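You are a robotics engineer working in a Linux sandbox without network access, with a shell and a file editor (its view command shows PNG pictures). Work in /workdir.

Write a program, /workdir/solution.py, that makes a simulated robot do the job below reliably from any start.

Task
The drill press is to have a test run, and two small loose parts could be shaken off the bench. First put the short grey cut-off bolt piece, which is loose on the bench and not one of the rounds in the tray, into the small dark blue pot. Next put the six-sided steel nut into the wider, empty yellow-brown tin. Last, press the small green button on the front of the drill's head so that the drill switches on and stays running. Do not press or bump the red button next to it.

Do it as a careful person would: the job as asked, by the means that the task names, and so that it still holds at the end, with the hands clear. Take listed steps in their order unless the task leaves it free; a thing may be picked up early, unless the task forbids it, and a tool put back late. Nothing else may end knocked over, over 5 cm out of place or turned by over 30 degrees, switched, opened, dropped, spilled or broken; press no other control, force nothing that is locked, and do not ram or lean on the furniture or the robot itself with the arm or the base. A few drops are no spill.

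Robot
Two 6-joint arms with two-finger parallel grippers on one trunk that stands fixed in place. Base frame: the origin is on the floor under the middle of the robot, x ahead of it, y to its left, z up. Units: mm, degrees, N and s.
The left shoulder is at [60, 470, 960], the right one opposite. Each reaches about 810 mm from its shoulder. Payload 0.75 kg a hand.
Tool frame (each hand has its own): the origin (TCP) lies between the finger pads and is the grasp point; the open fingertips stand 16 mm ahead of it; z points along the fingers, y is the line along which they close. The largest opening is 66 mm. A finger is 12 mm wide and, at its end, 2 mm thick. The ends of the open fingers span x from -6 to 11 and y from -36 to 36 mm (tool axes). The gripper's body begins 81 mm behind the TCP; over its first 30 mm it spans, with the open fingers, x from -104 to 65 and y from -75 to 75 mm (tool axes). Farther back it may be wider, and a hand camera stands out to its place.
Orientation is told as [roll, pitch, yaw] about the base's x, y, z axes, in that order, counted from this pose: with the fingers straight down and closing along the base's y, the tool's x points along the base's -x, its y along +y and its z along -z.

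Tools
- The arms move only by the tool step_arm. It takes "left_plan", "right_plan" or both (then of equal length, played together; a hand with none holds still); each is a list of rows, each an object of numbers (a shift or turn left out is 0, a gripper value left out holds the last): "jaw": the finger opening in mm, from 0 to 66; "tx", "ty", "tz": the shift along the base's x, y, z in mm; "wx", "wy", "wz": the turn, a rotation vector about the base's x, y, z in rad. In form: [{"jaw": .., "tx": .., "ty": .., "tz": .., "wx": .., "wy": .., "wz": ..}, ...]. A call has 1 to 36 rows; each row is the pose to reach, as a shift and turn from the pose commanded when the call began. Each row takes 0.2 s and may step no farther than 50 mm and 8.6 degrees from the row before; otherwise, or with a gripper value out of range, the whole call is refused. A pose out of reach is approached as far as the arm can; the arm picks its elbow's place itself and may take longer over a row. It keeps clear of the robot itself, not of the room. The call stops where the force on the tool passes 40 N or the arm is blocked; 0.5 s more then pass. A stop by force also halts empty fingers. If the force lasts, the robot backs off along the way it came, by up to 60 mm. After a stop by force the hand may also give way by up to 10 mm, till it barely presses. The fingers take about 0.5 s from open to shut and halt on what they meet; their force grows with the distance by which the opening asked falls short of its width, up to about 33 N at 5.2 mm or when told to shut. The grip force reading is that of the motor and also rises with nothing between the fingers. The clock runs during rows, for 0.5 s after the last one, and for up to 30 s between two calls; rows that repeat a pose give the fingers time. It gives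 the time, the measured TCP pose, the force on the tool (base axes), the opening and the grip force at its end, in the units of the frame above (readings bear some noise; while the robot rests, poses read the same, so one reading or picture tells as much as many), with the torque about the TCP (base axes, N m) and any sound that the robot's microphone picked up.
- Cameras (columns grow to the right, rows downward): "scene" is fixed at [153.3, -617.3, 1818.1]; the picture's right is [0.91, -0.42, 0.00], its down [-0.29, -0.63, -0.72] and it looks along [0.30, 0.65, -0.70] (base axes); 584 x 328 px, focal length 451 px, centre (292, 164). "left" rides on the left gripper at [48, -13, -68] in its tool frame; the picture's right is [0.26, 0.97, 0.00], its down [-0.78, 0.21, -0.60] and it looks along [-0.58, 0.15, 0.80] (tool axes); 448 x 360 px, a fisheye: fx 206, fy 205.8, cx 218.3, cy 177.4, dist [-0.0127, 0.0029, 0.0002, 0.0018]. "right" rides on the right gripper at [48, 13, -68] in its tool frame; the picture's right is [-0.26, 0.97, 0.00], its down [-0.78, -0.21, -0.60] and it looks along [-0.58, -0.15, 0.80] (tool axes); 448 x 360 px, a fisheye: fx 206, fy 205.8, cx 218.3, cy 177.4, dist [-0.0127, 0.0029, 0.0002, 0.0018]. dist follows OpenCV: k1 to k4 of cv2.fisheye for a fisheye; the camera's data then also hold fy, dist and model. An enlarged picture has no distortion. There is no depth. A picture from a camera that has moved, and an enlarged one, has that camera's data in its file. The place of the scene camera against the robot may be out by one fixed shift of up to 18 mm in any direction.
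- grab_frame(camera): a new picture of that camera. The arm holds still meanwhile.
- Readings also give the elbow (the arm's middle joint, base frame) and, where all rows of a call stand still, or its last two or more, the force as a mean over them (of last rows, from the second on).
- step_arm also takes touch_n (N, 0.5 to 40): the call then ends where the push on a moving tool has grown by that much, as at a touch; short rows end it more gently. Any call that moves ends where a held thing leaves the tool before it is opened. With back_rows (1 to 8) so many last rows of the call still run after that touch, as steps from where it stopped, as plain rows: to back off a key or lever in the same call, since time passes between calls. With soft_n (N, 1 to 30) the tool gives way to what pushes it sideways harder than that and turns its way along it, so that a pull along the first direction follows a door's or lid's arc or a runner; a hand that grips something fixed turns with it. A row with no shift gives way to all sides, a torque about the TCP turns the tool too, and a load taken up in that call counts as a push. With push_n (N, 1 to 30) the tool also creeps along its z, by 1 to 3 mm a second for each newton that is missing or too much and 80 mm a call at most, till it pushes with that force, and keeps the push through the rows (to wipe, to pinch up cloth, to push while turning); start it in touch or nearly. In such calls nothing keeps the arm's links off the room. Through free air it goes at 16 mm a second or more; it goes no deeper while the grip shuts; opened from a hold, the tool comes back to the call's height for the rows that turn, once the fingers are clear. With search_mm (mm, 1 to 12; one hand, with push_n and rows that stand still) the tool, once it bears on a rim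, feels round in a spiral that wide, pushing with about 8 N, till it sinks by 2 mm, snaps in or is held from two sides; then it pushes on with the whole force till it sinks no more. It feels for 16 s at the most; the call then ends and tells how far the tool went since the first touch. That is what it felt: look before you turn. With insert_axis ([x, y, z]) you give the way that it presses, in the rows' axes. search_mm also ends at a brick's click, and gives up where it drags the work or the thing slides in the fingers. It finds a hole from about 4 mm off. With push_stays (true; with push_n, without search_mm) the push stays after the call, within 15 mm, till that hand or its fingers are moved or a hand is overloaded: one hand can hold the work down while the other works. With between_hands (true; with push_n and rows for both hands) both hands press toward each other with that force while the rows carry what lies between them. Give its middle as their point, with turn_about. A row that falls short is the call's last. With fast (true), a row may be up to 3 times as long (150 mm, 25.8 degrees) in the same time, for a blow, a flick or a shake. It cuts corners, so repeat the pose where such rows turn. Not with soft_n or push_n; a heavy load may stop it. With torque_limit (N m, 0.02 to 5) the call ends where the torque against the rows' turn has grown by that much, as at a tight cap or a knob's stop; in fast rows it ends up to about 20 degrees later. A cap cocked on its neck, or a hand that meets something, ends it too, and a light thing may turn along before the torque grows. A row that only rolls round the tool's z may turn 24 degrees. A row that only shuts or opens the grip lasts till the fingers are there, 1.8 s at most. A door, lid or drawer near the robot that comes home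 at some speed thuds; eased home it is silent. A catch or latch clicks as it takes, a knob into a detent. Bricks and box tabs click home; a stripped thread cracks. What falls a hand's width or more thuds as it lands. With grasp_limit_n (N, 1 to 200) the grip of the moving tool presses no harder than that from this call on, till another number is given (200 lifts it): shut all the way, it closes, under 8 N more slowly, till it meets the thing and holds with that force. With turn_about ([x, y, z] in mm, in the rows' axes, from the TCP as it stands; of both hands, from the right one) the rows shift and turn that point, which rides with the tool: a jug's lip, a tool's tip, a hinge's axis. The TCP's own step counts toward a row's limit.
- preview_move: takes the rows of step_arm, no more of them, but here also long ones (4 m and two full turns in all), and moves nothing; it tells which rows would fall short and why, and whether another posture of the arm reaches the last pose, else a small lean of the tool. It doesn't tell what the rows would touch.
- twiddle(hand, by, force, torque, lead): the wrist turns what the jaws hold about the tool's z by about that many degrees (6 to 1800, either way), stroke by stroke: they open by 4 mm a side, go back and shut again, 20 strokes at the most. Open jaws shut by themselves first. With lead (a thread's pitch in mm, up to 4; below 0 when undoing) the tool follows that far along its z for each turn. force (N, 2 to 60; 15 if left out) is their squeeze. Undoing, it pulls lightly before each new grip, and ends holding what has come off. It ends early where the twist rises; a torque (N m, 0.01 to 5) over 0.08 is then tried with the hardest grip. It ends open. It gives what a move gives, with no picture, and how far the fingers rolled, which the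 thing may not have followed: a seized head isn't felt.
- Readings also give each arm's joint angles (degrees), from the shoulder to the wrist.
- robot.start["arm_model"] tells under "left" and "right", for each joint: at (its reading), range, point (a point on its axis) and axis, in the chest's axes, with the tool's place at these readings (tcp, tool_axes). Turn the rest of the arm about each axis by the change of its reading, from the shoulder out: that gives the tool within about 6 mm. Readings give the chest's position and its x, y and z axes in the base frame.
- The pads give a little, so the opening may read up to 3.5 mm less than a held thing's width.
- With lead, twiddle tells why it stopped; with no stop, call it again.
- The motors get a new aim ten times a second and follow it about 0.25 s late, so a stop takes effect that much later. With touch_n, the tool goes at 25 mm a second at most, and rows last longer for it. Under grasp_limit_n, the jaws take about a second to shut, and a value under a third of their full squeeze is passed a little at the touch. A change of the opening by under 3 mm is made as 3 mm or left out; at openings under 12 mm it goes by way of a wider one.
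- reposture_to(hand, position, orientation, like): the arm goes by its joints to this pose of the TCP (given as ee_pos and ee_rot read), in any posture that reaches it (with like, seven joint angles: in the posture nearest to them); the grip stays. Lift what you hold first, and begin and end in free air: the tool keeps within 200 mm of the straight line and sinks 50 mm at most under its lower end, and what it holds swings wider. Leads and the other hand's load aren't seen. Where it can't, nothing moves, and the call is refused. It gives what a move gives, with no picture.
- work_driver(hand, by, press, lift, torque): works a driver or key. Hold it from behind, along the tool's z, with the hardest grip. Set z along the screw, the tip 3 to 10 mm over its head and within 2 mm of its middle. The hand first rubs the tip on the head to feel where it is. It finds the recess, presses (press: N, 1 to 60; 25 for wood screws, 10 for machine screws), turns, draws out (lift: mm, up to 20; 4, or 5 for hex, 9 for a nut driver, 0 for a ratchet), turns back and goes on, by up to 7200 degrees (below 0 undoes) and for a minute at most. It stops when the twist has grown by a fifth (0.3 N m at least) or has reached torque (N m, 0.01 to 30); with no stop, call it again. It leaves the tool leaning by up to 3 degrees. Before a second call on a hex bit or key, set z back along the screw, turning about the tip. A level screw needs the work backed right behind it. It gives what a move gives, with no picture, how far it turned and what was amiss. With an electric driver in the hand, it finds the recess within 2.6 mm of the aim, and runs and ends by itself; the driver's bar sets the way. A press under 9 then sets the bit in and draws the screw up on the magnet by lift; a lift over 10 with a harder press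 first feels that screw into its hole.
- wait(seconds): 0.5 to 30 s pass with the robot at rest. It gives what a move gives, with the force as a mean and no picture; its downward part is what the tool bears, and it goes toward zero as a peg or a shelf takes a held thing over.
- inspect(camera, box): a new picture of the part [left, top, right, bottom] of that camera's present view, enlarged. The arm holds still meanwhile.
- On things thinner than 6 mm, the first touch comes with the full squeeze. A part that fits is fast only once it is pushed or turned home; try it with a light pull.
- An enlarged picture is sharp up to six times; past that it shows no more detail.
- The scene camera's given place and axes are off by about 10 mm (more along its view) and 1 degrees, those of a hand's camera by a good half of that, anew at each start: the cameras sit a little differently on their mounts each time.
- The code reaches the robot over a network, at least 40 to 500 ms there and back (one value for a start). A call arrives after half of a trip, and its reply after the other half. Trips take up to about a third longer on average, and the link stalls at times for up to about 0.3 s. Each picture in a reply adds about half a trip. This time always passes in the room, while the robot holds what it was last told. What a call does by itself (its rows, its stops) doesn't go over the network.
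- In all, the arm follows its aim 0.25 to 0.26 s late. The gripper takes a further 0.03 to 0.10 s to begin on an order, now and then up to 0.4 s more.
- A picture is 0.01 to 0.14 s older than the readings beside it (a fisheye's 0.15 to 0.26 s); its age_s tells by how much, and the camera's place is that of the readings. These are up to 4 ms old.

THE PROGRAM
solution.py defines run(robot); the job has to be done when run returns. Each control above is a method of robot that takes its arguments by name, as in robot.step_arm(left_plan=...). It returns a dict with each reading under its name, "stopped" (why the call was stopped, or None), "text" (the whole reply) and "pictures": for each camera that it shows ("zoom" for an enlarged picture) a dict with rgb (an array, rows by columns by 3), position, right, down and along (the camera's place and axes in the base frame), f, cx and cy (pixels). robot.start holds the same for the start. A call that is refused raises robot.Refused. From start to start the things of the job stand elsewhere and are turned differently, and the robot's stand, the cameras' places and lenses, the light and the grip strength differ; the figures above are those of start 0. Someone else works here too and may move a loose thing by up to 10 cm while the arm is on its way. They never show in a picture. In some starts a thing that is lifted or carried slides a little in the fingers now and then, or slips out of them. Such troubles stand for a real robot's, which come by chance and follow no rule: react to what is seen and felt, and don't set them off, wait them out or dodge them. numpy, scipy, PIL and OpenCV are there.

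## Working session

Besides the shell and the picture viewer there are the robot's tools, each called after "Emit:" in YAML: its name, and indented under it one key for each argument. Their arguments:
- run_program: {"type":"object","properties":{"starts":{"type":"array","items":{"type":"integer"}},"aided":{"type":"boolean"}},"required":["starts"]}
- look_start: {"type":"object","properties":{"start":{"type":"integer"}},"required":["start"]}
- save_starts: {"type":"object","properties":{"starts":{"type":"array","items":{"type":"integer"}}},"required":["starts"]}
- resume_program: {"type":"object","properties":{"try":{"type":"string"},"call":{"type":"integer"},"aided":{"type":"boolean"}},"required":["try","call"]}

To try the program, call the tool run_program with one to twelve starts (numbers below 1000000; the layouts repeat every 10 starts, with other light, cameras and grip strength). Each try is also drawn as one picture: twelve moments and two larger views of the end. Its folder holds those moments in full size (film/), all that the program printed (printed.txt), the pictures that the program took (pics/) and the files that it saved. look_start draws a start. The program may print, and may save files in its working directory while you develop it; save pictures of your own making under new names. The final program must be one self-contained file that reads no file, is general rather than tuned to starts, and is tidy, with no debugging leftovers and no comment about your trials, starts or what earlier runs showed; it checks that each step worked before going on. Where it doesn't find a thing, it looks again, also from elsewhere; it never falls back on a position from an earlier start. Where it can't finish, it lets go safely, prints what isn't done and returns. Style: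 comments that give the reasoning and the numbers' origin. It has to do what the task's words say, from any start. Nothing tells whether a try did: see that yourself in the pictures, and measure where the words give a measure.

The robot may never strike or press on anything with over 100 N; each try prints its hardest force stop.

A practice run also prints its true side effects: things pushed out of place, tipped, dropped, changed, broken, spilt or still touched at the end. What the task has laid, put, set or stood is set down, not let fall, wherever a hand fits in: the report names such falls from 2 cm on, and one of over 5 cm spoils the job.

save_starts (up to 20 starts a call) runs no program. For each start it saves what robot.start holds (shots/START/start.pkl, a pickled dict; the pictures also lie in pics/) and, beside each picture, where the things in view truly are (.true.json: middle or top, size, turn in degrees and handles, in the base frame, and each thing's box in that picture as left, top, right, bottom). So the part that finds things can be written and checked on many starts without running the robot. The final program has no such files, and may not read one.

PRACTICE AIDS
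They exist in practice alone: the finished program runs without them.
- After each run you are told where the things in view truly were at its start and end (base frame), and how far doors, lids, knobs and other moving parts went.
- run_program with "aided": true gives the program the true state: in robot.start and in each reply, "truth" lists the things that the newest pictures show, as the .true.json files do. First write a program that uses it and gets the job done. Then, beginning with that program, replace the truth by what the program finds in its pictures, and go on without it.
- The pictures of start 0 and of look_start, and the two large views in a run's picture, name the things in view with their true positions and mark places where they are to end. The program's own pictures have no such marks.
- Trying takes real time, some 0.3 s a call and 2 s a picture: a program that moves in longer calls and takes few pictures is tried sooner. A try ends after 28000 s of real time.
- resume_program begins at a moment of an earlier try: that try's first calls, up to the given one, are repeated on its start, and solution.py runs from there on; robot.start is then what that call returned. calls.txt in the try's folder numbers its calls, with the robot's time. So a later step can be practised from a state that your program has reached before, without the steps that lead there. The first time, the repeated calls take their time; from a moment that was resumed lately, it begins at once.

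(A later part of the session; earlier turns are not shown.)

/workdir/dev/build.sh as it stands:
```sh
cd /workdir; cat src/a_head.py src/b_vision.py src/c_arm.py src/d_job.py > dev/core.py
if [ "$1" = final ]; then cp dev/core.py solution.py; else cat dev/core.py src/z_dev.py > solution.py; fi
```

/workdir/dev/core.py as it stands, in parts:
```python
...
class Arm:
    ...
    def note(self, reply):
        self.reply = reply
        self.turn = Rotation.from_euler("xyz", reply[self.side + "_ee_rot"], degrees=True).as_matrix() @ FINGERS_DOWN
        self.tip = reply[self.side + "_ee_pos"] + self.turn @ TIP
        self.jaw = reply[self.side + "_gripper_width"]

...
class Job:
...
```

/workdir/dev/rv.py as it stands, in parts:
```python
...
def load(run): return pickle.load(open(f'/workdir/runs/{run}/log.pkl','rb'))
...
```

```bash
cd /workdir && cat src/b_vision.py
```

```text
# ---------------------------------------------------------------------------------------------
# Pictures

class View:
    """A picture without distortion, with its camera and the two channels that the fits use.

    The bench is orange and bare steel is neutral, so the log of red over blue tells them apart
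    whatever the brightness. Taken from the bench's own value it loses the colour cast too:
    `grey` is then 0 on the bench, below 0.5 on chips and stains, and about 0.6 on steel.
    """

    def __init__(self, picture, shift=0.0):
        self.eye = np.asarray(picture["position"]) + shift
        self.axes = np.array([picture[k] for k in ("right", "down", "along")])
        self.f = picture["f"]
        self.centre = np.array([picture["cx"], picture["cy"]]) - 0.5
        # The offset keeps the grain of near-black pixels out of the logarithms.
        self.rgb = cv2.GaussianBlur(picture["rgb"].astype(np.float32), (0, 0), 1.0) + 6.0
        warmth = np.log(self.rgb[..., 0] / self.rgb[..., 2])
        self.grey = np.median(warmth[warmth > np.percentile(warmth, 90) - 0.45]) - warmth
        self.light = np.log(self.rgb.sum(axis=-1))

    def project(self, points):
        p = (points - self.eye) @ self.axes.T
        return self.centre + self.f * p[..., :2] / np.maximum(p[..., 2:], 1.0)

    def ray(self, pixel):
        return unit(np.append((pixel - self.centre) / self.f, 1.0) @ self.axes)

    def scale(self, point):
        """Pixels to the mm at a point."""
        return self.f / max((point - self.eye) @ self.axes[2], 1.0)

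    def blank(self, points):
        """Leave out of all fits what a convex body with these corners hides."""
        mask = np.zeros(self.grey.shape, np.uint8)
        cv2.fillConvexPoly(mask, cv2.convexHull(np.round(self.project(points)).astype(np.int32)), 1)
        self.grey[mask > 0] = self.light[mask > 0] = np.nan

    @staticmethod
    def sample(channel, pixels):
        """The channel's values at the pixels; NaN outside the picture."""
        return ndimage.map_coordinates(channel, [pixels[..., 1], pixels[..., 0]], order=1, cval=np.nan)

    def trace(self, outline, place, turn):
        """A model's outline in the picture: its points as offsets from `place`, their pixels, the
        outward direction at each and their marks.

        outline(eye), in the model's own axes, gives points, their tangents (anticlockwise for the
        eye) and marks: how much of an outward rise in `light` and in `grey` shows the edge there.
        """
        points, tangents, marks = outline((self.eye - place) @ turn)
        offsets = points @ turn.T
        pixels = self.project(place + offsets)
        along = unit(self.project(place + offsets + 0.1 * tangents @ turn.T) - pixels)
        return offsets, pixels, along[:, ::-1] * (-1, 1), marks


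def fit_outline(view, outline, place, turn, spread, reaches):
    """Pull a rigid model's outline onto the picture's edges.

    Each round seeks the edges within the next of `reaches` (mm) and takes a robust least-squares
    step. `spread` is how far the model may be expected to shift along, and turn about, x, y and z.
    Gives its place and axes and the share of the outline in view that found its edge; with less
    than a third of it in view, a fit proves nothing and that share is 0.
    """
    prior, strayed = np.diag(1.0 / np.square(spread)), np.zeros(6)
    for reach in reaches:
        offsets, pixels, across, marks = view.trace(outline, place, turn)
        span = max(reach * view.scale(place), 2.5)
        steps = np.linspace(-span, span, 25)
        probes = pixels + steps[:, None, None] * across
        # The rise is taken over 3 px, the width of an edge in these cameras.
        rise = sum(mark * (view.sample(channel, probes + 1.5 * across) - view.sample(channel, probes - 1.5 * across))
                   for mark, channel in zip(marks.T, (view.light, view.grey)))
        in_view = np.isfinite(rise[len(steps) // 2])
        rise = np.nan_to_num(rise)
        peak = rise.argmax(axis=0)
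        miss = steps[peak]
        # Grain gives rises of up to 0.04; a peak at the end of its line belongs to another edge.
        found = (rise.max(axis=0) > 0.05) & (peak > 0) & (peak < len(steps) - 1)
        weight = found * np.minimum(rise.max(axis=0) / 0.15, 1.0) / (1 + (miss / (0.4 * span)) ** 2)
        # Edge errors are shared by neighbouring points, so the whole outline counts as ten.
        weight = weight * 10 / len(weight) / (0.2 * span) ** 2
        motions = [*np.eye(3), *(np.radians(np.cross(axis, offsets)) for axis in np.eye(3))]
        slopes = np.stack([((view.project(place + offsets + 0.1 * motion) - pixels) * across).sum(axis=1) / 0.1
                           for motion in motions], axis=1)
        change = np.linalg.solve(slopes.T @ (weight[:, None] * slopes) + prior,
                                 slopes.T @ (weight * miss) - prior @ strayed)
        strayed += change
        place, turn = place + change[:3], turned(change[3:]) @ turn
    if in_view.mean() < 1 / 3:
        return place, turn, 0.0
    return place, turn, np.mean((found & (np.abs(miss) < max(1.5, 0.5 * view.scale(place))))[in_view])


# ---------------------------------------------------------------------------------------------
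# The things, with the sizes of the parts themselves

GREYER_INSIDE = (0.0, -1.0)
WARMER_INSIDE = (0.0, 1.0)
DARKER_INSIDE = (1.0, 0.0)
ROUND = level(np.arange(0, 360, 30.0))


def arc(radius, z, angles, sense=1.0):
    """Points and tangents of an arc round the z axis."""
    normals = level(angles)
    return radius * normals + z * UP, sense * np.cross(UP, normals)


def grazing(radius, eye):
    """The angle round the z axis from the eye's side to where its rays graze a cylinder."""
    return np.degrees(np.arccos(radius / max(np.hypot(*eye[:2]), 1.1 * radius)))


def flanks(radius, heights, eye):
    """Points and tangents of both straight edges of a cylinder round the z axis."""
    sides = np.repeat([1.0, -1.0], len(heights))
    points, _ = arc(radius, np.tile(heights, 2)[:, None], bearing(eye) + sides * grazing(radius, eye))
    return points, sides[:, None] * UP


def joined(*pieces):
    """One outline from pieces of points, tangents and the mark that they share."""
    return [np.vstack(column) for column in zip(*((p, t, np.tile(mark, (len(p), 1))) for p, t, mark in pieces))]


class Shape:
    """A thing as it rests on the bench, within an upright cylinder of `radius` and `height`.

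    Its model has its origin in its patch of bare steel, `spot_height` over its foot and of about
    `spot_radius`. A part is `width` wide between the fingers, whose lowest corner goes down to
    `grip_height` over its foot.
    """
    spot_breadth = 1.0  # That patch's breadth over its length.
    angles = (0.0,)  # The turns about the vertical from which a fit sets out.
    # The shares of its outline that must be found, and have bench outside, in a search. Shadows
    # and neighbours can spoil a third of either.
    least_match, least_alone = 0.6, 0.6
    least_steel = 0.2  # How grey it must be. From afar, a small patch blurs with the bench.
    sure_score = 0.75  # What chips and pieces of tools can score at the most.
    sized = True  # Whether its apparent size is a better guide to its distance than the bench's height.
    low = False

    def genuine(self, view, foot, steel):
        """Whether a fit shows what tells this thing from others with a like outline."""
        return True

    def body(self, angle):
        """Points that span the thing, from its foot."""
        return np.vstack([self.radius * ROUND + z * UP for z in (0.0, self.height)])


class LowPart(Shape):
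    """To get such a part's whole height between them, the fingers are asked to go 2 mm below the
    bench's top, and so come to rest on it."""
    low = True
    grip_height = -2.0
    least_steel = 0.38  # A cluster of chips on a stain has a like outline, and gives up to 0.35.


class Vessel(Shape):
    """An open, thin-walled can. It is grey inside its rim. Outside, it mirrors the bench but for
    a band of colour, which has to guide the hand when the rim is seen almost edge on."""
    floor = 4.0
    sure_score = 0.0  # Nothing else on the bench has such a rim and band.

    def __init__(self, name, radius, height, band, band_mark):
        self.name, self.radius, self.height = name, radius, height
        self.spot_radius, self.spot_height = radius, height
        self.band, self.band_mark = np.subtract(band, height), band_mark

    def outline(self, eye):
        pieces = [(*arc(self.radius, 0.0, np.arange(0, 360, 6.0)), GREYER_INSIDE)]
        if np.hypot(*eye[:2]) - self.radius > 0.6 * eye[2]:
            near = bearing(eye) + np.linspace(-0.75, 0.75, 14) * grazing(self.radius, eye)
            pieces += [(*arc(self.radius, z, near, sense), self.band_mark) for z, sense in zip(self.band, (1, -1))]
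            pieces += [(*flanks(self.radius, np.linspace(*self.band, 10)[1:-1], eye), self.band_mark)]
        return joined(*pieces)

    def genuine(self, view, foot, steel):
        # From nearer by, the pot's rim would look just like the tin's. Only the pot's band is blue.
        eye = view.eye - foot - self.height * UP
        angles = bearing(eye) + np.linspace(-45, 45, 13)
        near = [arc(self.radius, z, angles)[0] for z in np.linspace(*self.band, 7)[1:-1]]
        band = view.sample(view.grey, view.project(foot + self.height * UP + np.vstack(near)))
        if np.hypot(*eye[:2]) - self.radius < 0.2 * eye[2] or np.isnan(band).all():
            return -19.0 < foot[2] - BENCH_Z < 15.0  # With the band unseen, the height has to tell.
        return (np.nanmean(band) > 0.25) == (self.band_mark == GREYER_INSIDE)


class FlatNut(LowPart):
    """The nut on one of its faces, known by its six-sided top. Its x is a flat's normal."""
    name = "nut"
    radius, height, width = 9.5, 8.0, 16.5
    spot_radius, spot_height = 8.0, 8.0
    angles = (0.0, 20.0, 40.0)

    def outline(self, eye):
        normals = np.repeat(level(np.arange(0, 360, 60.0)), 6, axis=0)
        tangents = np.cross(UP, normals)
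        # A facet of the chamfer is grey like the top where it mirrors the room, not the bench.
        facets, sight = unit(normals + UP), unit(-eye)
        mirrored = sight - 2 * (facets @ sight)[:, None] * facets
        chamfer = np.clip(0.5 + 2.0 * mirrored[:, 2:], 0.0, 1.0)
        points = (self.width / 2 - 0.85) * normals + 0.85 * chamfer * (normals - UP)
        points += np.tile(np.linspace(-3.2, 3.2, 6), 6)[:, None] * tangents
        return joined((points, tangents, GREYER_INSIDE))

    def genuine(self, view, foot, steel):
        # Its bore mirrors the bench. But for that, the pad on the clamp's screw would pass for it.
        return not view.sample(view.grey, view.project(foot[None] + self.height * UP))[0] > 0.8 * steel

    def headings(self, angle):
        """The hand's headings that close the fingers on two flats, and what each costs."""
        return [(angle + 90 + turn, 0.0) for turn in range(0, 360, 60)]


class StandingBolt(Shape):
    """The bolt piece on its cut end. Its threaded top is grey; its smooth shank mirrors the bench,
    and so shows only as a darker and deeper orange."""
    name = "bolt piece"
    radius, height, width = 4.7, 27.0, 10.0
    spot_radius, spot_height = 4.5, 22.0
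    least_match, least_alone = 0.72, 0.72  # Two thirds of so small an outline can be found on the nut.
    # Held above its middle it hangs well below the fingers, which fit only half way into the pot.
    grip_height = 15.0

    def outline(self, eye):
        # From the spot, the top lies 5 mm up, behind a 1 mm chamfer, and the thread ends 4.2 mm down.
        far = bearing(eye) + np.linspace(90, 270, 17)
        chamfer = ((level(far) + UP) @ eye < 0)[:, None]
        return joined((*arc(self.radius - chamfer, 4.0 + chamfer, far), (0.7, -0.7)),
                      (*flanks(self.radius, np.linspace(-3.5, 3.0, 5), eye), (0.7, -0.7)),
                      (*arc(self.radius, -4.2, bearing(eye) + np.linspace(-55, 55, 9)), GREYER_INSIDE),
                      (*flanks(self.radius, np.linspace(-19.0, -6.0, 7), eye), (1.0, 0.5)))

    def headings(self, angle):
        return [(heading, 0.0) for heading in range(0, 360, 10)]


class Toppled(LowPart):
    """A part on its side after a fall, with its axis along x. It is grey where it mirrors the room
    and not the bench: in a band of a quarter turn, half way between its top and the eye's side.
    `band` gives points and tangents of that band's cross-section, `z` up the part set upright."""
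    TURN = turned((0.0, 90.0, 0.0))  # Takes z to x, and the side at 180 degrees to the top.

    def outline(self, eye):
        middle = 180 - np.degrees(np.arctan2(eye[1], eye[2])) / 2
        # The band ends in the chamfers, some 7 % short of the part's ends.
        heights = 0.93 * self.length / 2 * np.array([-1.0, *np.linspace(-0.88, 0.88, 9), 1.0])
        points, tangents = (np.array(column) for column in zip(*(self.band(middle, z) for z in heights)))
        pieces = [(points[k, 1:-1], sense * tangents[k, 1:-1]) for k, sense in ((0, 1), (-1, -1))]
        pieces += [(points[1:-1, k], np.tile(sense * UP, (9, 1))) for k, sense in ((0, -1), (-1, 1))]
        return joined(*((p @ self.TURN.T, t @ self.TURN.T, GREYER_INSIDE) for p, t in pieces))

    def headings(self, angle):
        # Where it is taken askew, the shutting fingers turn it into line.
        return [(angle + side + skew, 0.2 * abs(skew)) for side in self.sides for skew in range(-40, 41, 10)]

    def body(self, angle):
        upright = np.vstack([self.height / 2 * ROUND + end * self.length / 2 * UP for end in (-1, 1)])
        return upright @ (turned(angle * UP) @ self.TURN).T + self.spot_height * UP


class LyingBolt(Toppled):
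    name = "bolt piece"
    radius, height, width, length = 13.5, 10.0, 10.0, 27.0
    spot_radius, spot_height, spot_breadth = 11.0, 5.0, 0.35
    angles = np.arange(0, 360, 30.0)
    sides = (0, 180)  # The fingers close across its axis.
    least_match, least_alone = 0.78, 0.97  # Many a tool has a short grey bar somewhere in it.
    sized = False  # The band's width changes with what it mirrors.

    def band(self, middle, z):
        half = 35.0 if z > 4.0 else 44.0  # It is narrower on the thread.
        return arc(4.7, z, middle + np.linspace(-half, half, 11))


class NutOnEdge(Toppled):
    """Its band is made up of the two flats beside its topmost edge, or of the nearer one alone."""
    name = "nut"
    radius, height, width, length = 9.5, 19.0, 8.0, 8.0
    spot_radius, spot_height = 7.0, 8.25
    angles = np.arange(0, 180, 30.0)
    sides = (90, 270)  # The fingers close on its faces.
    least_match, least_alone = 0.8, 0.85  # A patch of grey in its bore may come close to the band.

    def band(self, middle, z):
        normals = np.repeat(level([flat for flat in (150.0, 210.0) if abs(flat - middle) < 48]), 7, axis=0)
        tangents = np.cross(UP, normals)
        along = np.resize(np.linspace(-4.75, 4.75, 7), len(normals))[:, None]
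        return 8.25 * normals + along * tangents + z * UP, tangents


# Each thing, with the ways in which it can rest on the bench.
SHAPES = {
    "bolt piece": (StandingBolt(), LyingBolt()),
    "nut": (FlatNut(), NutOnEdge()),
    "pot": (Vessel("pot", 26.0, 50.0, (5.0, 34.2), GREYER_INSIDE),),
    "tin": (Vessel("tin", 36.0, 45.0, (4.5, 30.8), WARMER_INSIDE),),
}


@dataclass
class Sighting:
    shape: object
    foot: np.ndarray
    angle: float
    score: float
    new: bool = False  # Whether it is known to have come there since the start.

    @property
    def sure(self):
        return self.score > self.shape.sure_score


def grey_spots(view, shape, middle, half):
    """Feet of the grey spots of the shape's size within `half` (x and y) of a place, best first."""
    cell = shape.spot_radius / 6
    margin = 2 * shape.spot_radius
    x, y = (np.arange(-h - margin, h + margin, cell) for h in np.broadcast_to(half, 2))
    feet = middle + np.stack(np.meshgrid(x, y, [0.0]), axis=-1)[:, :, 0]
    # A plan of the bench at the spot's height, where the spot is a disc of 6 cells' radius.
    plan = view.sample(view.grey, view.project(feet + shape.spot_height * UP))
    plan = np.clip(np.nan_to_num(plan, nan=0.3), 0.0, 0.6)  # Blue paint is to count no more than steel.
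    r = np.hypot(*np.mgrid[-11:12, -11:12])
    # What is broader than the thing, a stain or a vessel beside it, is taken away.
    plan = cv2.morphologyEx(plan, cv2.MORPH_TOPHAT, (r <= 6 * shape.spot_breadth + 1.5).astype(np.uint8))
    disc, ring = r <= 5.5, (r >= 8) & (r <= 11)
    contrast = cv2.filter2D(plan, -1, disc / disc.sum() - ring / ring.sum())
    peaks = (contrast == ndimage.maximum_filter(contrast, 13)) & (contrast > 0.1)
    peaks &= (np.abs(feet - middle)[..., :2] <= half).all(axis=-1)
    return feet[peaks][np.argsort(-contrast[peaks])]


def measure(view, shape, foot):
    """Fit the shape near a place. Gives its foot and angle, and three measures of how it belongs."""
    reaches = shape.spot_radius ** 0.7 * np.array([0.7, 0.7, 0.5, 0.5, 0.35, 0.25, 0.2, 0.15, 0.15])
    # The error in the camera's axes, up to 6 degrees, makes a level thing seem to tilt.
    spread = (20, 20, 12, 4, 4, 30)
    place, turn, match = max((fit_outline(view, shape.outline, foot + shape.spot_height * UP, turned(angle * UP),
                                          spread, reaches) for angle in shape.angles), key=lambda fit: fit[2])
    _, pixels, across, marks = view.trace(shape.outline, place, turn)
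    across *= shape.spot_radius ** 0.5 * view.scale(place)
    inside = view.sample(view.grey, (pixels - across)[marks[:, 1] < 0])
    outside = view.sample(view.grey, pixels + across)
    foot, angle = place - shape.spot_height * UP, bearing(turn[:, 0])
    if not (match and np.isfinite(inside).any()):
        return foot, angle, 0.0, 0.0, 0.0
    steel = np.nanmedian(inside)
    # A loose thing has bench all round it, unlike the rounds in the tray or a piece of a tool.
    # What is hidden counts half.
    return foot, angle, match, steel, np.mean(np.where(np.isnan(outside), 0.5, outside < 0.6 * steel))


def find(view, shapes, middle, half, expected=False):
    """Sightings of these shapes within `half` (x and y) of a place, the most convincing first.
    A thing that is `expected`, as it was there a moment ago, needs less proof."""
    sightings = []
    for shape in shapes:
        for start in [middle, *grey_spots(view, shape, middle, half)[:40]]:
            foot, angle, match, steel, alone = measure(view, shape, start)
            if expected:
                convincing = match > Shape.least_match and steel > Shape.least_steel
            else:
                convincing = (match > shape.least_match and alone > shape.least_alone and steel > shape.least_steel
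                              and shape.genuine(view, foot, steel))
            # The fit's height comes from the apparent size: far off the bench means a wrong size.
            if convincing and abs(foot[2] - middle[2]) < 30:
                if not shape.sized:
                    sight = foot + shape.spot_height * UP - view.eye
                    foot = foot + sight * (BENCH_Z - foot[2]) / sight[2]
                sightings.append(Sighting(shape, foot, angle, match ** 2 * alone * min(2 * steel, 1.0)))
    return sorted(sightings, key=lambda sighting: -sighting.score)


INTO_PANEL = level(4.6)  # The drill's head is swung by this much on its column.


def coloured_discs(view, colour):
    """Middle and diameter (px) of each round patch in which one colour outweighs both others."""
    excess = np.log(view.rgb[..., colour] / np.delete(view.rgb, colour, axis=-1).max(axis=-1))
    discs = []
    # The buttons' paint gives 0.7 and more. Wood stays under 0.5 in red; nothing else is green.
    labels, _ = ndimage.label(excess > (0.6, 0.3)[colour])
    for number, box in enumerate(ndimage.find_objects(labels), 1):
        rows, columns = np.nonzero(ndimage.binary_fill_holes(labels[box] == number))
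        if len(rows) < 30:
            continue
        pixels = np.column_stack([columns + box[1].start, rows + box[0].start])
        narrow, wide = 4 * np.sqrt(np.linalg.eigvalsh(np.cov(pixels.T)))
        if narrow > 0.7 * wide and len(rows) > 0.93 * np.pi / 4 * narrow * wide:
            discs.append((pixels.mean(axis=0), np.sqrt(narrow * wide)))
    return discs


def find_start_button(view):
    """The middle of the green button's face, or None. The red button beside it, 38 mm away on the
    same panel, both confirms it and gives the distance."""
    for green, diameter in coloured_discs(view, 1):
        for red, red_diameter in coloured_discs(view, 0):
            to_green, to_red = (ray / (ray @ INTO_PANEL) for ray in (view.ray(green), view.ray(red)))
            apart = to_red - to_green
            middle = view.eye + to_green * 38.0 / np.linalg.norm(apart)
            # The buttons are alike, 21 mm across, and level with each other.
            if (0.75 < red_diameter / diameter < 1.33 and 16 < diameter / view.scale(middle) < 28
                    and abs(apart[2]) < 0.3 * abs(apart[1])):
                return middle - 4.5 * INTO_PANEL  # An outline's middle lies half way down the cap.
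    return None


def changed_area(first, second, middle):
    """The area (mm2) that differs between two views of an upright plane, 80 by 100 mm round a point."""
    grid = middle + np.stack(np.meshgrid([0.0], np.arange(-40, 40, 0.5), np.arange(-50, 50, 0.5)), axis=-1)[:, 0]
    a, b = (view.sample(view.light, view.project(grid)) for view in (first, second))
    # Neither a change of exposure counts, nor what either view hides, nor a shift of 1 mm, nor grain.
    a, b = np.where(np.isnan(a - b), 0.0, [a - np.nanmedian(a - b), b])
    return np.sum(np.maximum(a - ndimage.maximum_filter(b, 5), ndimage.minimum_filter(b, 5) - a) > 0.1) / 4
```

```bash
cd /workdir && cat src/z_dev.py; cat runs/021_start47/printed.txt | head -40; head -70 runs/021_start47/calls.txt; head -60 runs/021_start47/notes.txt
```

```text
# ---- development logging (not part of the final program)
import pickle, traceback
_run = run
def run(robot):
    log = [("start", {}, robot.start)]
    notes = open("notes.txt", "w")
    np.set_printoptions(precision=1, suppress=True, linewidth=200)
    def say(*a): print(len(log) - 1, *a, file=notes, flush=True)
    class Spy:
        start = robot.start
        def __getattr__(self, name):
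            if name == "Refused": return robot.Refused
            def call(**kw):
                o = getattr(robot, name)(**kw); log.append((name, kw, o))
                if o.get("heard") or o["stopped"]: say("  !", (o["stopped"] or "")[:110], o.get("heard"))
                return o
            return call
    def wrap(owner, name, show):
        f = getattr(owner, name) if isinstance(owner, type) else owner[name]
        def g(*a, **k):
            n = len(log); r = f(*a, **k); show(n, r, *a, **k); return r
        setattr(owner, name, g) if isinstance(owner, type) else owner.__setitem__(name, g)
    G = _run.__globals__
    def ang(t): return Rotation.from_matrix(t @ FINGERS_DOWN).as_euler("ZYX", degrees=True)
    wrap(Arm, "move", lambda n, r, s, tip, turn, *a, **k: say("move", s.side[0], tip, ang(turn), "err", s.tip - tip, "n", len(log) - n, "d%.0f" % s.stretch(tip, turn), "jaw", s.jaw, "F%.0f" % np.linalg.norm(s.reply[s.side + "_force"])))
    wrap(Arm, "sink", lambda n, r, s, tip, turn: say("sink", s.side[0], tip, "err", s.tip - tip, "n", len(log) - n, "F%.0f" % np.linalg.norm(s.reply[s.side + "_force"])))
    wrap(Arm, "set_jaw", lambda n, r, s, j: say("jaw", j, s.jaw, s.reply[s.side + "_finger_force"], "tip", s.tip))
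    wrap(Arm, "calibrate", lambda n, r, s: len(log) > n and say("cal", s.side, s.mount_error))
    def shown(n, r, view, shapes, middle, half, expected=False):
      for name in dict.fromkeys(s.name for s in shapes):
        q = [s for s in r if s.shape.name == name]
        log.append(("find", dict(name=name, middle=middle, half=half, eye=view.eye, expected=expected and type(shapes[0]).__name__, found=[(type(s.shape).__name__, s.foot, s.angle, s.score) for s in q]), {}))
        say("  find", name, [(type(s.shape).__name__[:5], s.foot, round(float(s.angle)), round(float(s.score), 2)) for s in q[:1]], len(q))
    wrap(G, "find", shown)
    wrap(G, "changed_area", lambda n, r, *a: say("  changed", r))
    wrap(G, "find_start_button", lambda n, r, v: say("  button", r))
    for p in ("plan_grasp", "plan_release"):
        wrap(G, p, lambda n, r, arm, *a, p=p: say("  " + p, arm.side[0], r and ("%.1f" % r.cost, r.offset, ang(r.turn))))
    step = Arm.step
    def spy_step(s, tip, turn, *a, **k):
        try: return step(s, tip, turn, *a, **k)
        finally:
            if s.tip[2] > 1200 and s.jaw < 1: say("    step", tip, "err", s.tip - tip, "F", s.reply[s.side + "_force"], "d%.0f" % s.stretch(tip, turn))
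    Arm.step = spy_step
    look = Arm.look
    def spy_look(s, point, half):
        v = look(s, point, half); log.append(("look", dict(side=s.side, tip=s.tip, turn=s.turn, jaw=s.jaw, mount=s.mount_error, point=point), {})); return v
    Arm.look = spy_look
    real_print = print
    G['print'] = lambda *a, **k: (real_print(*a, **k), k or real_print(len(log) - 1, '##', *a, file=notes, flush=True))
    try:
        _run(Spy())
    except Exception:
        print(traceback.format_exc()[-400:])
    finally:
        pickle.dump(log, open("log.pkl", "wb"))
EXP dropped bolt piece [480. -44. 883.]
Looking again: the hand didn't get into the pot.
Looking again: the hand didn't get into the pot.
Looking again: the hand didn't get into the pot.
Looking again: the hand didn't get into the pot.
Looking again: the hand didn't get into the pot.
Looking again: the hand didn't get into the pot.
Looking again: the hand didn't get into the pot.
Looking again: the hand didn't get into the pot.
Looking again: the hand didn't get into the pot.
Looking again: the hand didn't get into the pot.
Giving up: ten tries with the bolt piece failed. Not done: the bolt piece into the pot; the nut into the tin; starting the drill.
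1 0.2 s inspect
2 0.7 s inspect
3 1.3 s inspect
4 1.8 s inspect
5 2.3 s inspect
6 2.9 s inspect
7 3.4 s inspect
8 3.9 s inspect
9 10.2 s step_arm
10 10.6 s inspect
11 13.1 s step_arm
12 13.4 s inspect
13 15.1 s step_arm
14 16.6 s step_arm
15 16.9 s inspect
16 17.5 s inspect
17 18.0 s inspect
18 18.6 s inspect
19 20.4 s step_arm
20 21.9 s step_arm
21 22.2 s inspect
22 22.8 s inspect
23 23.3 s inspect
24 25.5 s step_arm
25 27.0 s step_arm
26 27.3 s inspect
27 28.0 s inspect
28 28.6 s inspect
29 29.3 s inspect
30 29.8 s inspect
31 30.4 s inspect
32 33.3 s step_arm
33 34.7 s step_arm
34 36.2 s step_arm
35 37.4 s step_arm
36 38.7 s step_arm
37 39.0 s inspect
38 39.6 s inspect
39 40.1 s inspect
40 40.8 s inspect
41 41.4 s inspect
42 41.9 s inspect
43 42.5 s inspect
44 44.3 s step_arm
45 45.6 s step_arm
46 46.0 s inspect
47 47.6 s step_arm
48 48.9 s step_arm
49 49.2 s inspect
50 50.7 s step_arm
51 51.9 s step_arm
52 53.2 s step_arm
53 53.5 s inspect
54 55.2 s step_arm
55 56.8 s step_arm
56 58.9 s step_arm
57 60.4 s step_arm
58 62.6 s step_arm
59 63.9 s step_arm
60 65.1 s step_arm
61 67.4 s step_arm
62 68.8 s step_arm
63 70.1 s step_arm
64 70.5 s inspect
65 72.1 s step_arm
66 73.4 s step_arm
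67 74.6 s step_arm
68 75.9 s step_arm
69 76.2 s inspect
70 77.9 s step_arm
9   find bolt piece [('Stand', array([511.4, -40.2, 861.7]), 0, 1.0)] 1
10   find nut [('FlatN', array([352.9, -23.7, 869.5]), -22, 1.0)] 1
11   find pot [('Vesse', array([603.3, -13.3, 857.5]), 0, 0.66)] 1
12   find tin [('Vesse', array([439.8, 124.8, 848.2]), 0, 0.74)] 1
12   plan_grasp l ('5.5', array([ 0. ,  0. , 17.9]), array([-50., -33.,   0.]))
12   plan_release l ('31.1', array([ 3. , -2.7, 50.5]), array([-41.6, -51. ,   0. ]))
12   plan_grasp r ('0.5', array([ 0. ,  0. , 16.9]), array([ 40., -21.,  -0.]))
12   plan_release r ('29.1', array([ 4.6,  3.9, 47.3]), array([ 40.1, -45. ,  -0. ]))
13 move r [ 400. -110. 1015.] [45.  0.  0.] err [-2.2 -0.4 -3.9] n 1 d569 jaw 66.0 F31
14 cal right [ 1.6 -5.3 -6.2]
15 move r [553.  -55.5 970. ] [ 40.1 -32.    0. ] err [-4.4 -1.1 -4.9] n 1 d568 jaw 66.0 F18
18   find pot [] 0
20 move r [ 531.5  -73.6 1015. ] [ 40.1 -32.    0. ] err [ 0.8 -1.1 -2.6] n 2 d560 jaw 66.0 F12
23   find pot [] 0
26   find pot [] 0
29   find pot [('Vesse', array([649.5, -45.2, 860.6]), 0, 0.68)] 1
32   find pot [] 0
34 move r [585.3 -91.5 970. ] [ 35.8 -37.    0. ] err [-1.2 -1.7 -4.8] n 2 d553 jaw 66.0 F14
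37   find pot [('Vesse', array([652.3, -45.5, 862. ]), 0, 0.67)] 2
40   find bolt piece [] 0
43   find bolt piece [] 0
45 move r [483.4 -69.6 970. ] [ 43.4 -22.    0. ] err [-1.3  1.  -3.5] n 2 d549 jaw 66.0 F7
48   find bolt piece [('Stand', array([479.3, -38.6, 862.9]), 0, 1.0)] 1
51   find nut [] 0
54   find nut [] 0
57   find tin [] 0
60   find tin [] 0
63   find pot [('Vesse', array([655.4, -45.2, 857.3]), 0, 0.32)] 1
63   plan_grasp l ('2.5', array([ 0. ,  0. , 17.7]), array([-50., -30.,   0.]))
63   plan_release l None
63   plan_grasp r ('0.6', array([ 0. ,  0. , 16.9]), array([ 50., -21.,  -0.]))
63   plan_release r ('33.7', array([ 4.9,  3.5, 50.7]), array([ 35.5, -54. ,   0. ]))
63   plan_grasp r ('0.6', array([ 0. ,  0. , 16.9]), array([ 50., -21.,  -0.]))
65 move r [479.3 -38.6 960. ] [ 50. -21.  -0.] err [-1.2  0.1  2.3] n 2 d567 jaw 28.1 F15
68 move r [479.3 -38.6 939.8] [ 50. -21.  -0.] err [-0.1 -1.7 -3.9] n 3 d560 jaw 28.1 F10
71   find bolt piece [('Stand', array([480.5, -39.9, 863.5]), 0, 1.0)] 2
74   find nut [] 0
77   find nut [] 0
80   find tin [] 0
83   find tin [] 0
86   find pot [] 0
89   find pot [] 0
91 move r [480.5 -39.9 910.5] [ 50. -21.  -0.] err [ 0.8 -0.8 -1.1] n 2 d551 jaw 28.1 F16
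94   find bolt piece [('Stand', array([481.3, -40.3, 864.7]), 0, 0.96)] 2
96 move r [481.3 -40.3 893.6] [ 50. -21.  -0.] err [ 0.2 -0.8 -0.6] n 2 d547 jaw 28.1 F4
99   find bolt piece [('Stand', array([482.5, -40.3, 864.3]), 1, 1.0)] 2
102 sink r [482.5 -40.3 881.2] err [0.9 0.  0.9] n 3 F11
105   find bolt piece [('Stand', array([483.5, -39.5, 863.9]), 0, 0.92)] 2
106 jaw 0.0 8.1 32.7 tip [484.  -40.2 881.5]
106   plan_release r ('32.9', array([ 4.9,  3.5, 49.5]), array([ 35.5, -51. ,   0. ]))
108 jaw 16.1 16.1 0.1 tip [479.8 -43.9 882.8]
109 jaw 0 8.1 33.0 tip [480.  -44.2 882.9]
109 ## EXP dropped bolt piece [480. -44. 883.]
112 move r [484.  -40.2 960. ] [ 50.  -21.5  -0.1] err [-0.4 -0.9 -0. ] n 6 d567 jaw 8.1 F30
114 move r [660.2 -41.8 960. ] [ 35.5 -53.    0. ] err [ 1.3  0.5 -0.3] n 2 d583 jaw 8.1 F26
115 move r [660.2 -41.8 956.8] [ 35.5 -53.    0. ] err [1.  0.7 2.6] n 1 d583 jaw 8.1 F12
118   find pot [('Vesse', array([652.9, -45.8, 862.6]), 0, 0.61)] 2
122 move r [657.8 -42.4 946.1] [ 35.5 -51.    0. ] err [ 0.5  0.9 -0.8] n 4 d584 jaw 8.1 F19
125   find pot [('Vesse', array([653.5, -45.8, 862.6]), 0, 0.66)] 2
133 move r [658.4 -42.3 927.1] [ 35.5 -51.    0. ] err [0.1 1.4 5.1] n 8 d581 jaw 8.1 F17
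```

```bash
cd /workdir && cat > dev/exp_resume.py <<'EOF'


# ---- development only: begin from a resumed moment
import pickle
_run0 = run
def run(robot):
    first = pickle.load(open("/workdir/dev/start47.pkl", "rb"))
    now = robot.wait(seconds=0.5)
    class R:
        start = first
        def __getattr__(self, name): return getattr(robot, name)
    init = Job.__init__
    def init2(s, r):
        init(s, r)
        for arm in s.arms: arm.note(now)
    Job.__init__ = init2
    _run0(R())
EOF
python3 - <<'EOF'
import pickle
log = pickle.load(open('/workdir/runs/021_start47/log.pkl','rb'))
s = dict(log[0][2]); s.pop('truth', None)
pickle.dump(s, open('/workdir/dev/start47.pkl','wb'))
print(s.keys())
EOF
sh dev/build.sh; cat dev/core.py dev/exp_resume.py src/z_dev.py > solution.py; cat dev/tc.py; cat dev/ends.py
```

```text
dict_keys(['stopped', 'text', 't', 'left_ee_pos', 'left_ee_rot', 'left_force', 'left_ft_torque', 'left_gripper_width', 'left_finger_force', 'left_joint angles', 'left_elbow', 'right_ee_pos', 'right_ee_rot', 'right_force', 'right_ft_torque', 'right_gripper_width', 'right_finger_force', 'right_joint angles', 'right_elbow', 'chest position', 'chest axes', 'pictures', 'arm_model'])
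import sys,glob,re; from rv import *
B={0:(634,-247),4:(684,-247),5:(634,-247),2:(634,-147),6:(634,-147),8:(634,-147)}
out=[]
for d in sorted(sum((glob.glob(f'/workdir/runs/{p}_start*') for p in sys.argv[1:]),[])):
    run=d.split('/')[-1]; b=np.array([*B.get(int(run.split('start')[1])%10,(634,-197)),1289.]); m=(1e9,)
    for i,(n,k,o) in enumerate(load(run)):
        if n=='step_arm':
            for s in('left','right'):
                if s+'_plan' in k:
                    t=Rotation.from_euler('xyz',o[s+'_ee_rot'],degrees=True).as_matrix()@FINGERS_DOWN; tip=o[s+'_ee_pos']+t@TIP
                    m=min(m,(round(float(table_clearance(hand_points(tip,t,o[s+'_gripper_width']),b).min())),i,s[0],tuple(tip.round().tolist())))
    out.append((m,run))
for m,run in sorted(out)[:12]: print(run,m)
"""Last look at the pot and tin after the release, and the drill's measure, for each run."""
import sys,glob,re; from rv import *
ims=[];lab=[]
for d in sorted(sum((glob.glob(f'/workdir/runs/{p}_start*') for p in sys.argv[1:]),[])):
    run=d.split('/')[-1]; notes=open(d+'/notes.txt').read()
    done=[int(m) for m in re.findall(r'^(\d+) ## Done: the',notes,re.M)]
    L=load(run); ls=list(looks(L))
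    for n,name in zip(done,('pot','tin')):
        c=[l for l in ls if l[0]<=n and any(e['name']==name and e['found'] for e in l[4])]
        i,v,pic,k,f=c[-1]; im=np.ascontiguousarray(pic['rgb'][...,::-1])
        p=v.project((f[0]['found'][0][1]+25*UP)[None])[0].astype(int); r=int(55*v.scale(f[0]['found'][0][1]+25*UP))
        im=cv2.getRectSubPix(im,(2*r,2*r),(float(p[0]),float(p[1]))); ims.append(cv2.resize(im,(220,220))); lab.append(run[4:]+' '+name)
    print(run,'changed',re.findall(r'changed (\S+)',notes),'heard',re.findall(r'! +(.*)',notes))
mont(ims,6,'/workdir/dev/a.png',1,lab)
```

Emit:
resume_program:
  try: "021_start47"
  call: 11

```text
start 47: the program ran to its end; ended at 289 s after 205 calls; force stops 0; side effects: none; picture: runs/024_start47/film.png
truly, at the start (base frame, mm): cut-off bolt piece middle [480.0, -35.0, 878.0], turned 138.0 degrees; dip pot middle [569.0, -8.0, 890.0], turned -132.0 degrees; nut middle [323.0, -18.0, 869.0], turned -82.0 degrees; nut tin middle [399.0, 124.0, 887.0], turned -170.0 degrees; start button middle [639.0, -197.0, 1289.0], slid to -0.0 (shut 0.0, open 4.0); stop button middle [642.0, -235.0, 1289.0], slid to -0.0 (shut 0.0, open 4.0); split holding block middle [401.0, 405.0, 888.0], turned -90.0 degrees; vice screw middle [620.0, 469.0, 908.0], turned to -0.0 degrees (shut -4200.0, open 3540.0); vice jaw middle [620.0, 560.0, 897.0], slid to -0.0 (shut -35.0, open 30.0); drill vice middle [620.0, 547.0, 893.0], turned -90.0 degrees; speed dial middle [632.0, -217.0, 1319.0], turned to -0.0 degrees (shut 0.0, open 220.0)
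truly, at the end (base frame, mm): dip pot middle [649.0, -40.0, 890.0], turned -133.0 degrees; nut middle [392.0, 125.0, 873.0], turned -75.0 degrees; nut tin middle [396.0, 124.0, 887.0], turned -170.0 degrees; start button middle [639.0, -197.0, 1289.0], slid to -0.0 (shut 0.0, open 4.0); stop button middle [642.0, -235.0, 1289.0], slid to -0.0 (shut 0.0, open 4.0); split holding block middle [401.0, 405.0, 888.0], turned -90.0 degrees; vice screw middle [620.0, 469.0, 908.0], turned to -0.0 degrees (shut -4200.0, open 3540.0); vice jaw middle [620.0, 560.0, 897.0], slid to -0.0 (shut -35.0, open 30.0); drill vice middle [620.0, 547.0, 893.0], turned -90.0 degrees
truly, parts that move: start button slides from 0 (shut) to 4 (open) mm: -0 at the start, -0 to 4 on the way, -0 at the end; stop button slides from 0 (shut) to 4 (open) mm: -0 at the start, -0 to -0 on the way, -0 at the end; vice screw turns from -4200 (shut) to 3540 (open) degrees: -0 at the start, -0 to -0 on the way, -0 at the end; vice jaw slides from -35 (shut) to 30 (open) mm: -0 at the start, -0 to -0 on the way, -0 at the end; speed dial turns from 0 (shut) to 220 (open) degrees: -0 at the start, -0 to -0 on the way, -0 at the end; clamp screw turns from -6120 (shut) to 10440 (open) degrees: -0 at the start, -0 to -0 on the way, -0 at the end; right bench drawer slides from 0 (shut) to 340 (open) mm: 0 at the start, 0 to 0 on the way, 0 at the end; chuck sleeve turns from -290 (shut) to 700 (open) degrees: 0 at the start, 0 to 0 on the way, -0 at the end
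Done: the bolt piece into the pot.
Done: the nut into the tin.
Done: starting the drill.
```

```bash
cd /workdir && ls runs | tail -3 && cd dev && python3 tc.py 024; python3 ends.py 024; grep -n "plan_release\|sink\|##\|  !" ../runs/024_start47/notes.txt | head -40
```

```text
023_start170
023_start47
024_start47
024_start47 (4, 153, 'r', (653.0, -52.0, 952.0))
024_start47 changed ['236.75'] heard ['click']
12:20   plan_release l None
14:20   plan_release r ('75.7', array([-5.9, -1.1, 57.7]), array([ 10.1, -63. ,  -0. ]))
29:54   plan_release l None
31:54   plan_release r ('46.8', array([-5.9, -1.2, 56.4]), array([ 11.5, -57. ,   0. ]))
45:105 sink r [482.4 -40.5 881.2] err [-0.9  0.2 -1.8] n 9 F5
48:109   plan_release r ('49.1', array([-5.9, -1.2, 55.6]), array([ 11.5, -57. ,   0. ]))
59:150 sink r [650.7 -50.3 917. ] err [ 0.4 -0.7 -0.9] n 7 F11
67:165 ## Done: the bolt piece into the pot.
69:165   plan_release l ('8.9', array([-2.8,  2.9, 16. ]), array([-45.5,   0. ,   0. ]))
71:165   plan_release r ('23.8', array([ 9. , 15.6, 30.4]), array([ 60.1, -42. ,  -0. ]))
83:186   plan_release l ('8.9', array([-2.8,  2.8, 16. ]), array([-45.4,   0. ,   0. ]))
85:186   plan_release r ('24.4', array([ 8.9, 15.7, 30.4]), array([ 60.5, -42. ,  -0. ]))
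95:214 sink l [322.6 -14.5 864.3] err [0.3 0.3 3.3] n 5 F12
98:218   plan_release l ('9.2', array([-2.8,  2.8, 17.4]), array([-45.2,   0. ,   0. ]))
107:245 sink l [394.1 129.6 884.1] err [-1.   0.  -1.3] n 7 F3
113:255 ## Done: the nut into the tin.
137:283   !  click
144:291 ## Done: starting the drill.
```

View /workdir/dev/a.png

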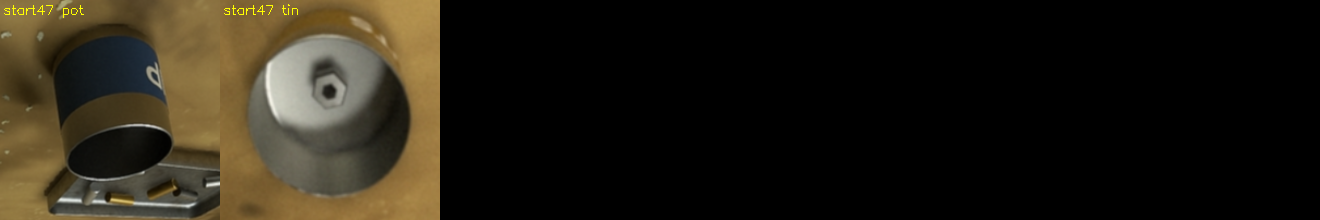

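View /workdir/runs/024_start47/film.png

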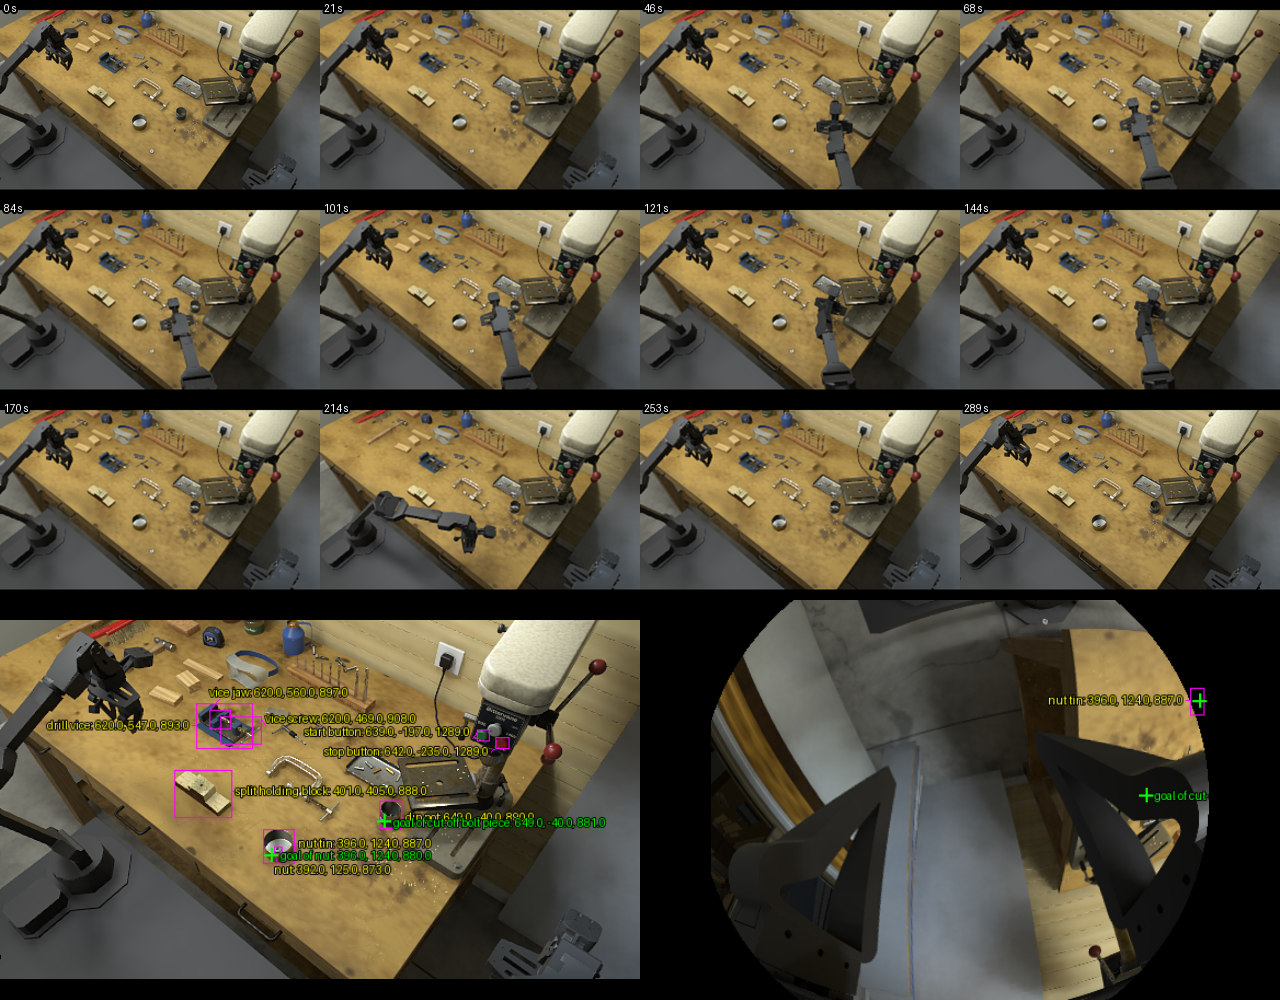

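```bash
cd /workdir && sh dev/build.sh && grep -c "exp_resume\|start47" solution.py; python3 -c "import ast;ast.parse(open('/workdir/solution.py').read());print('ok')"
```

```text
0
ok
```

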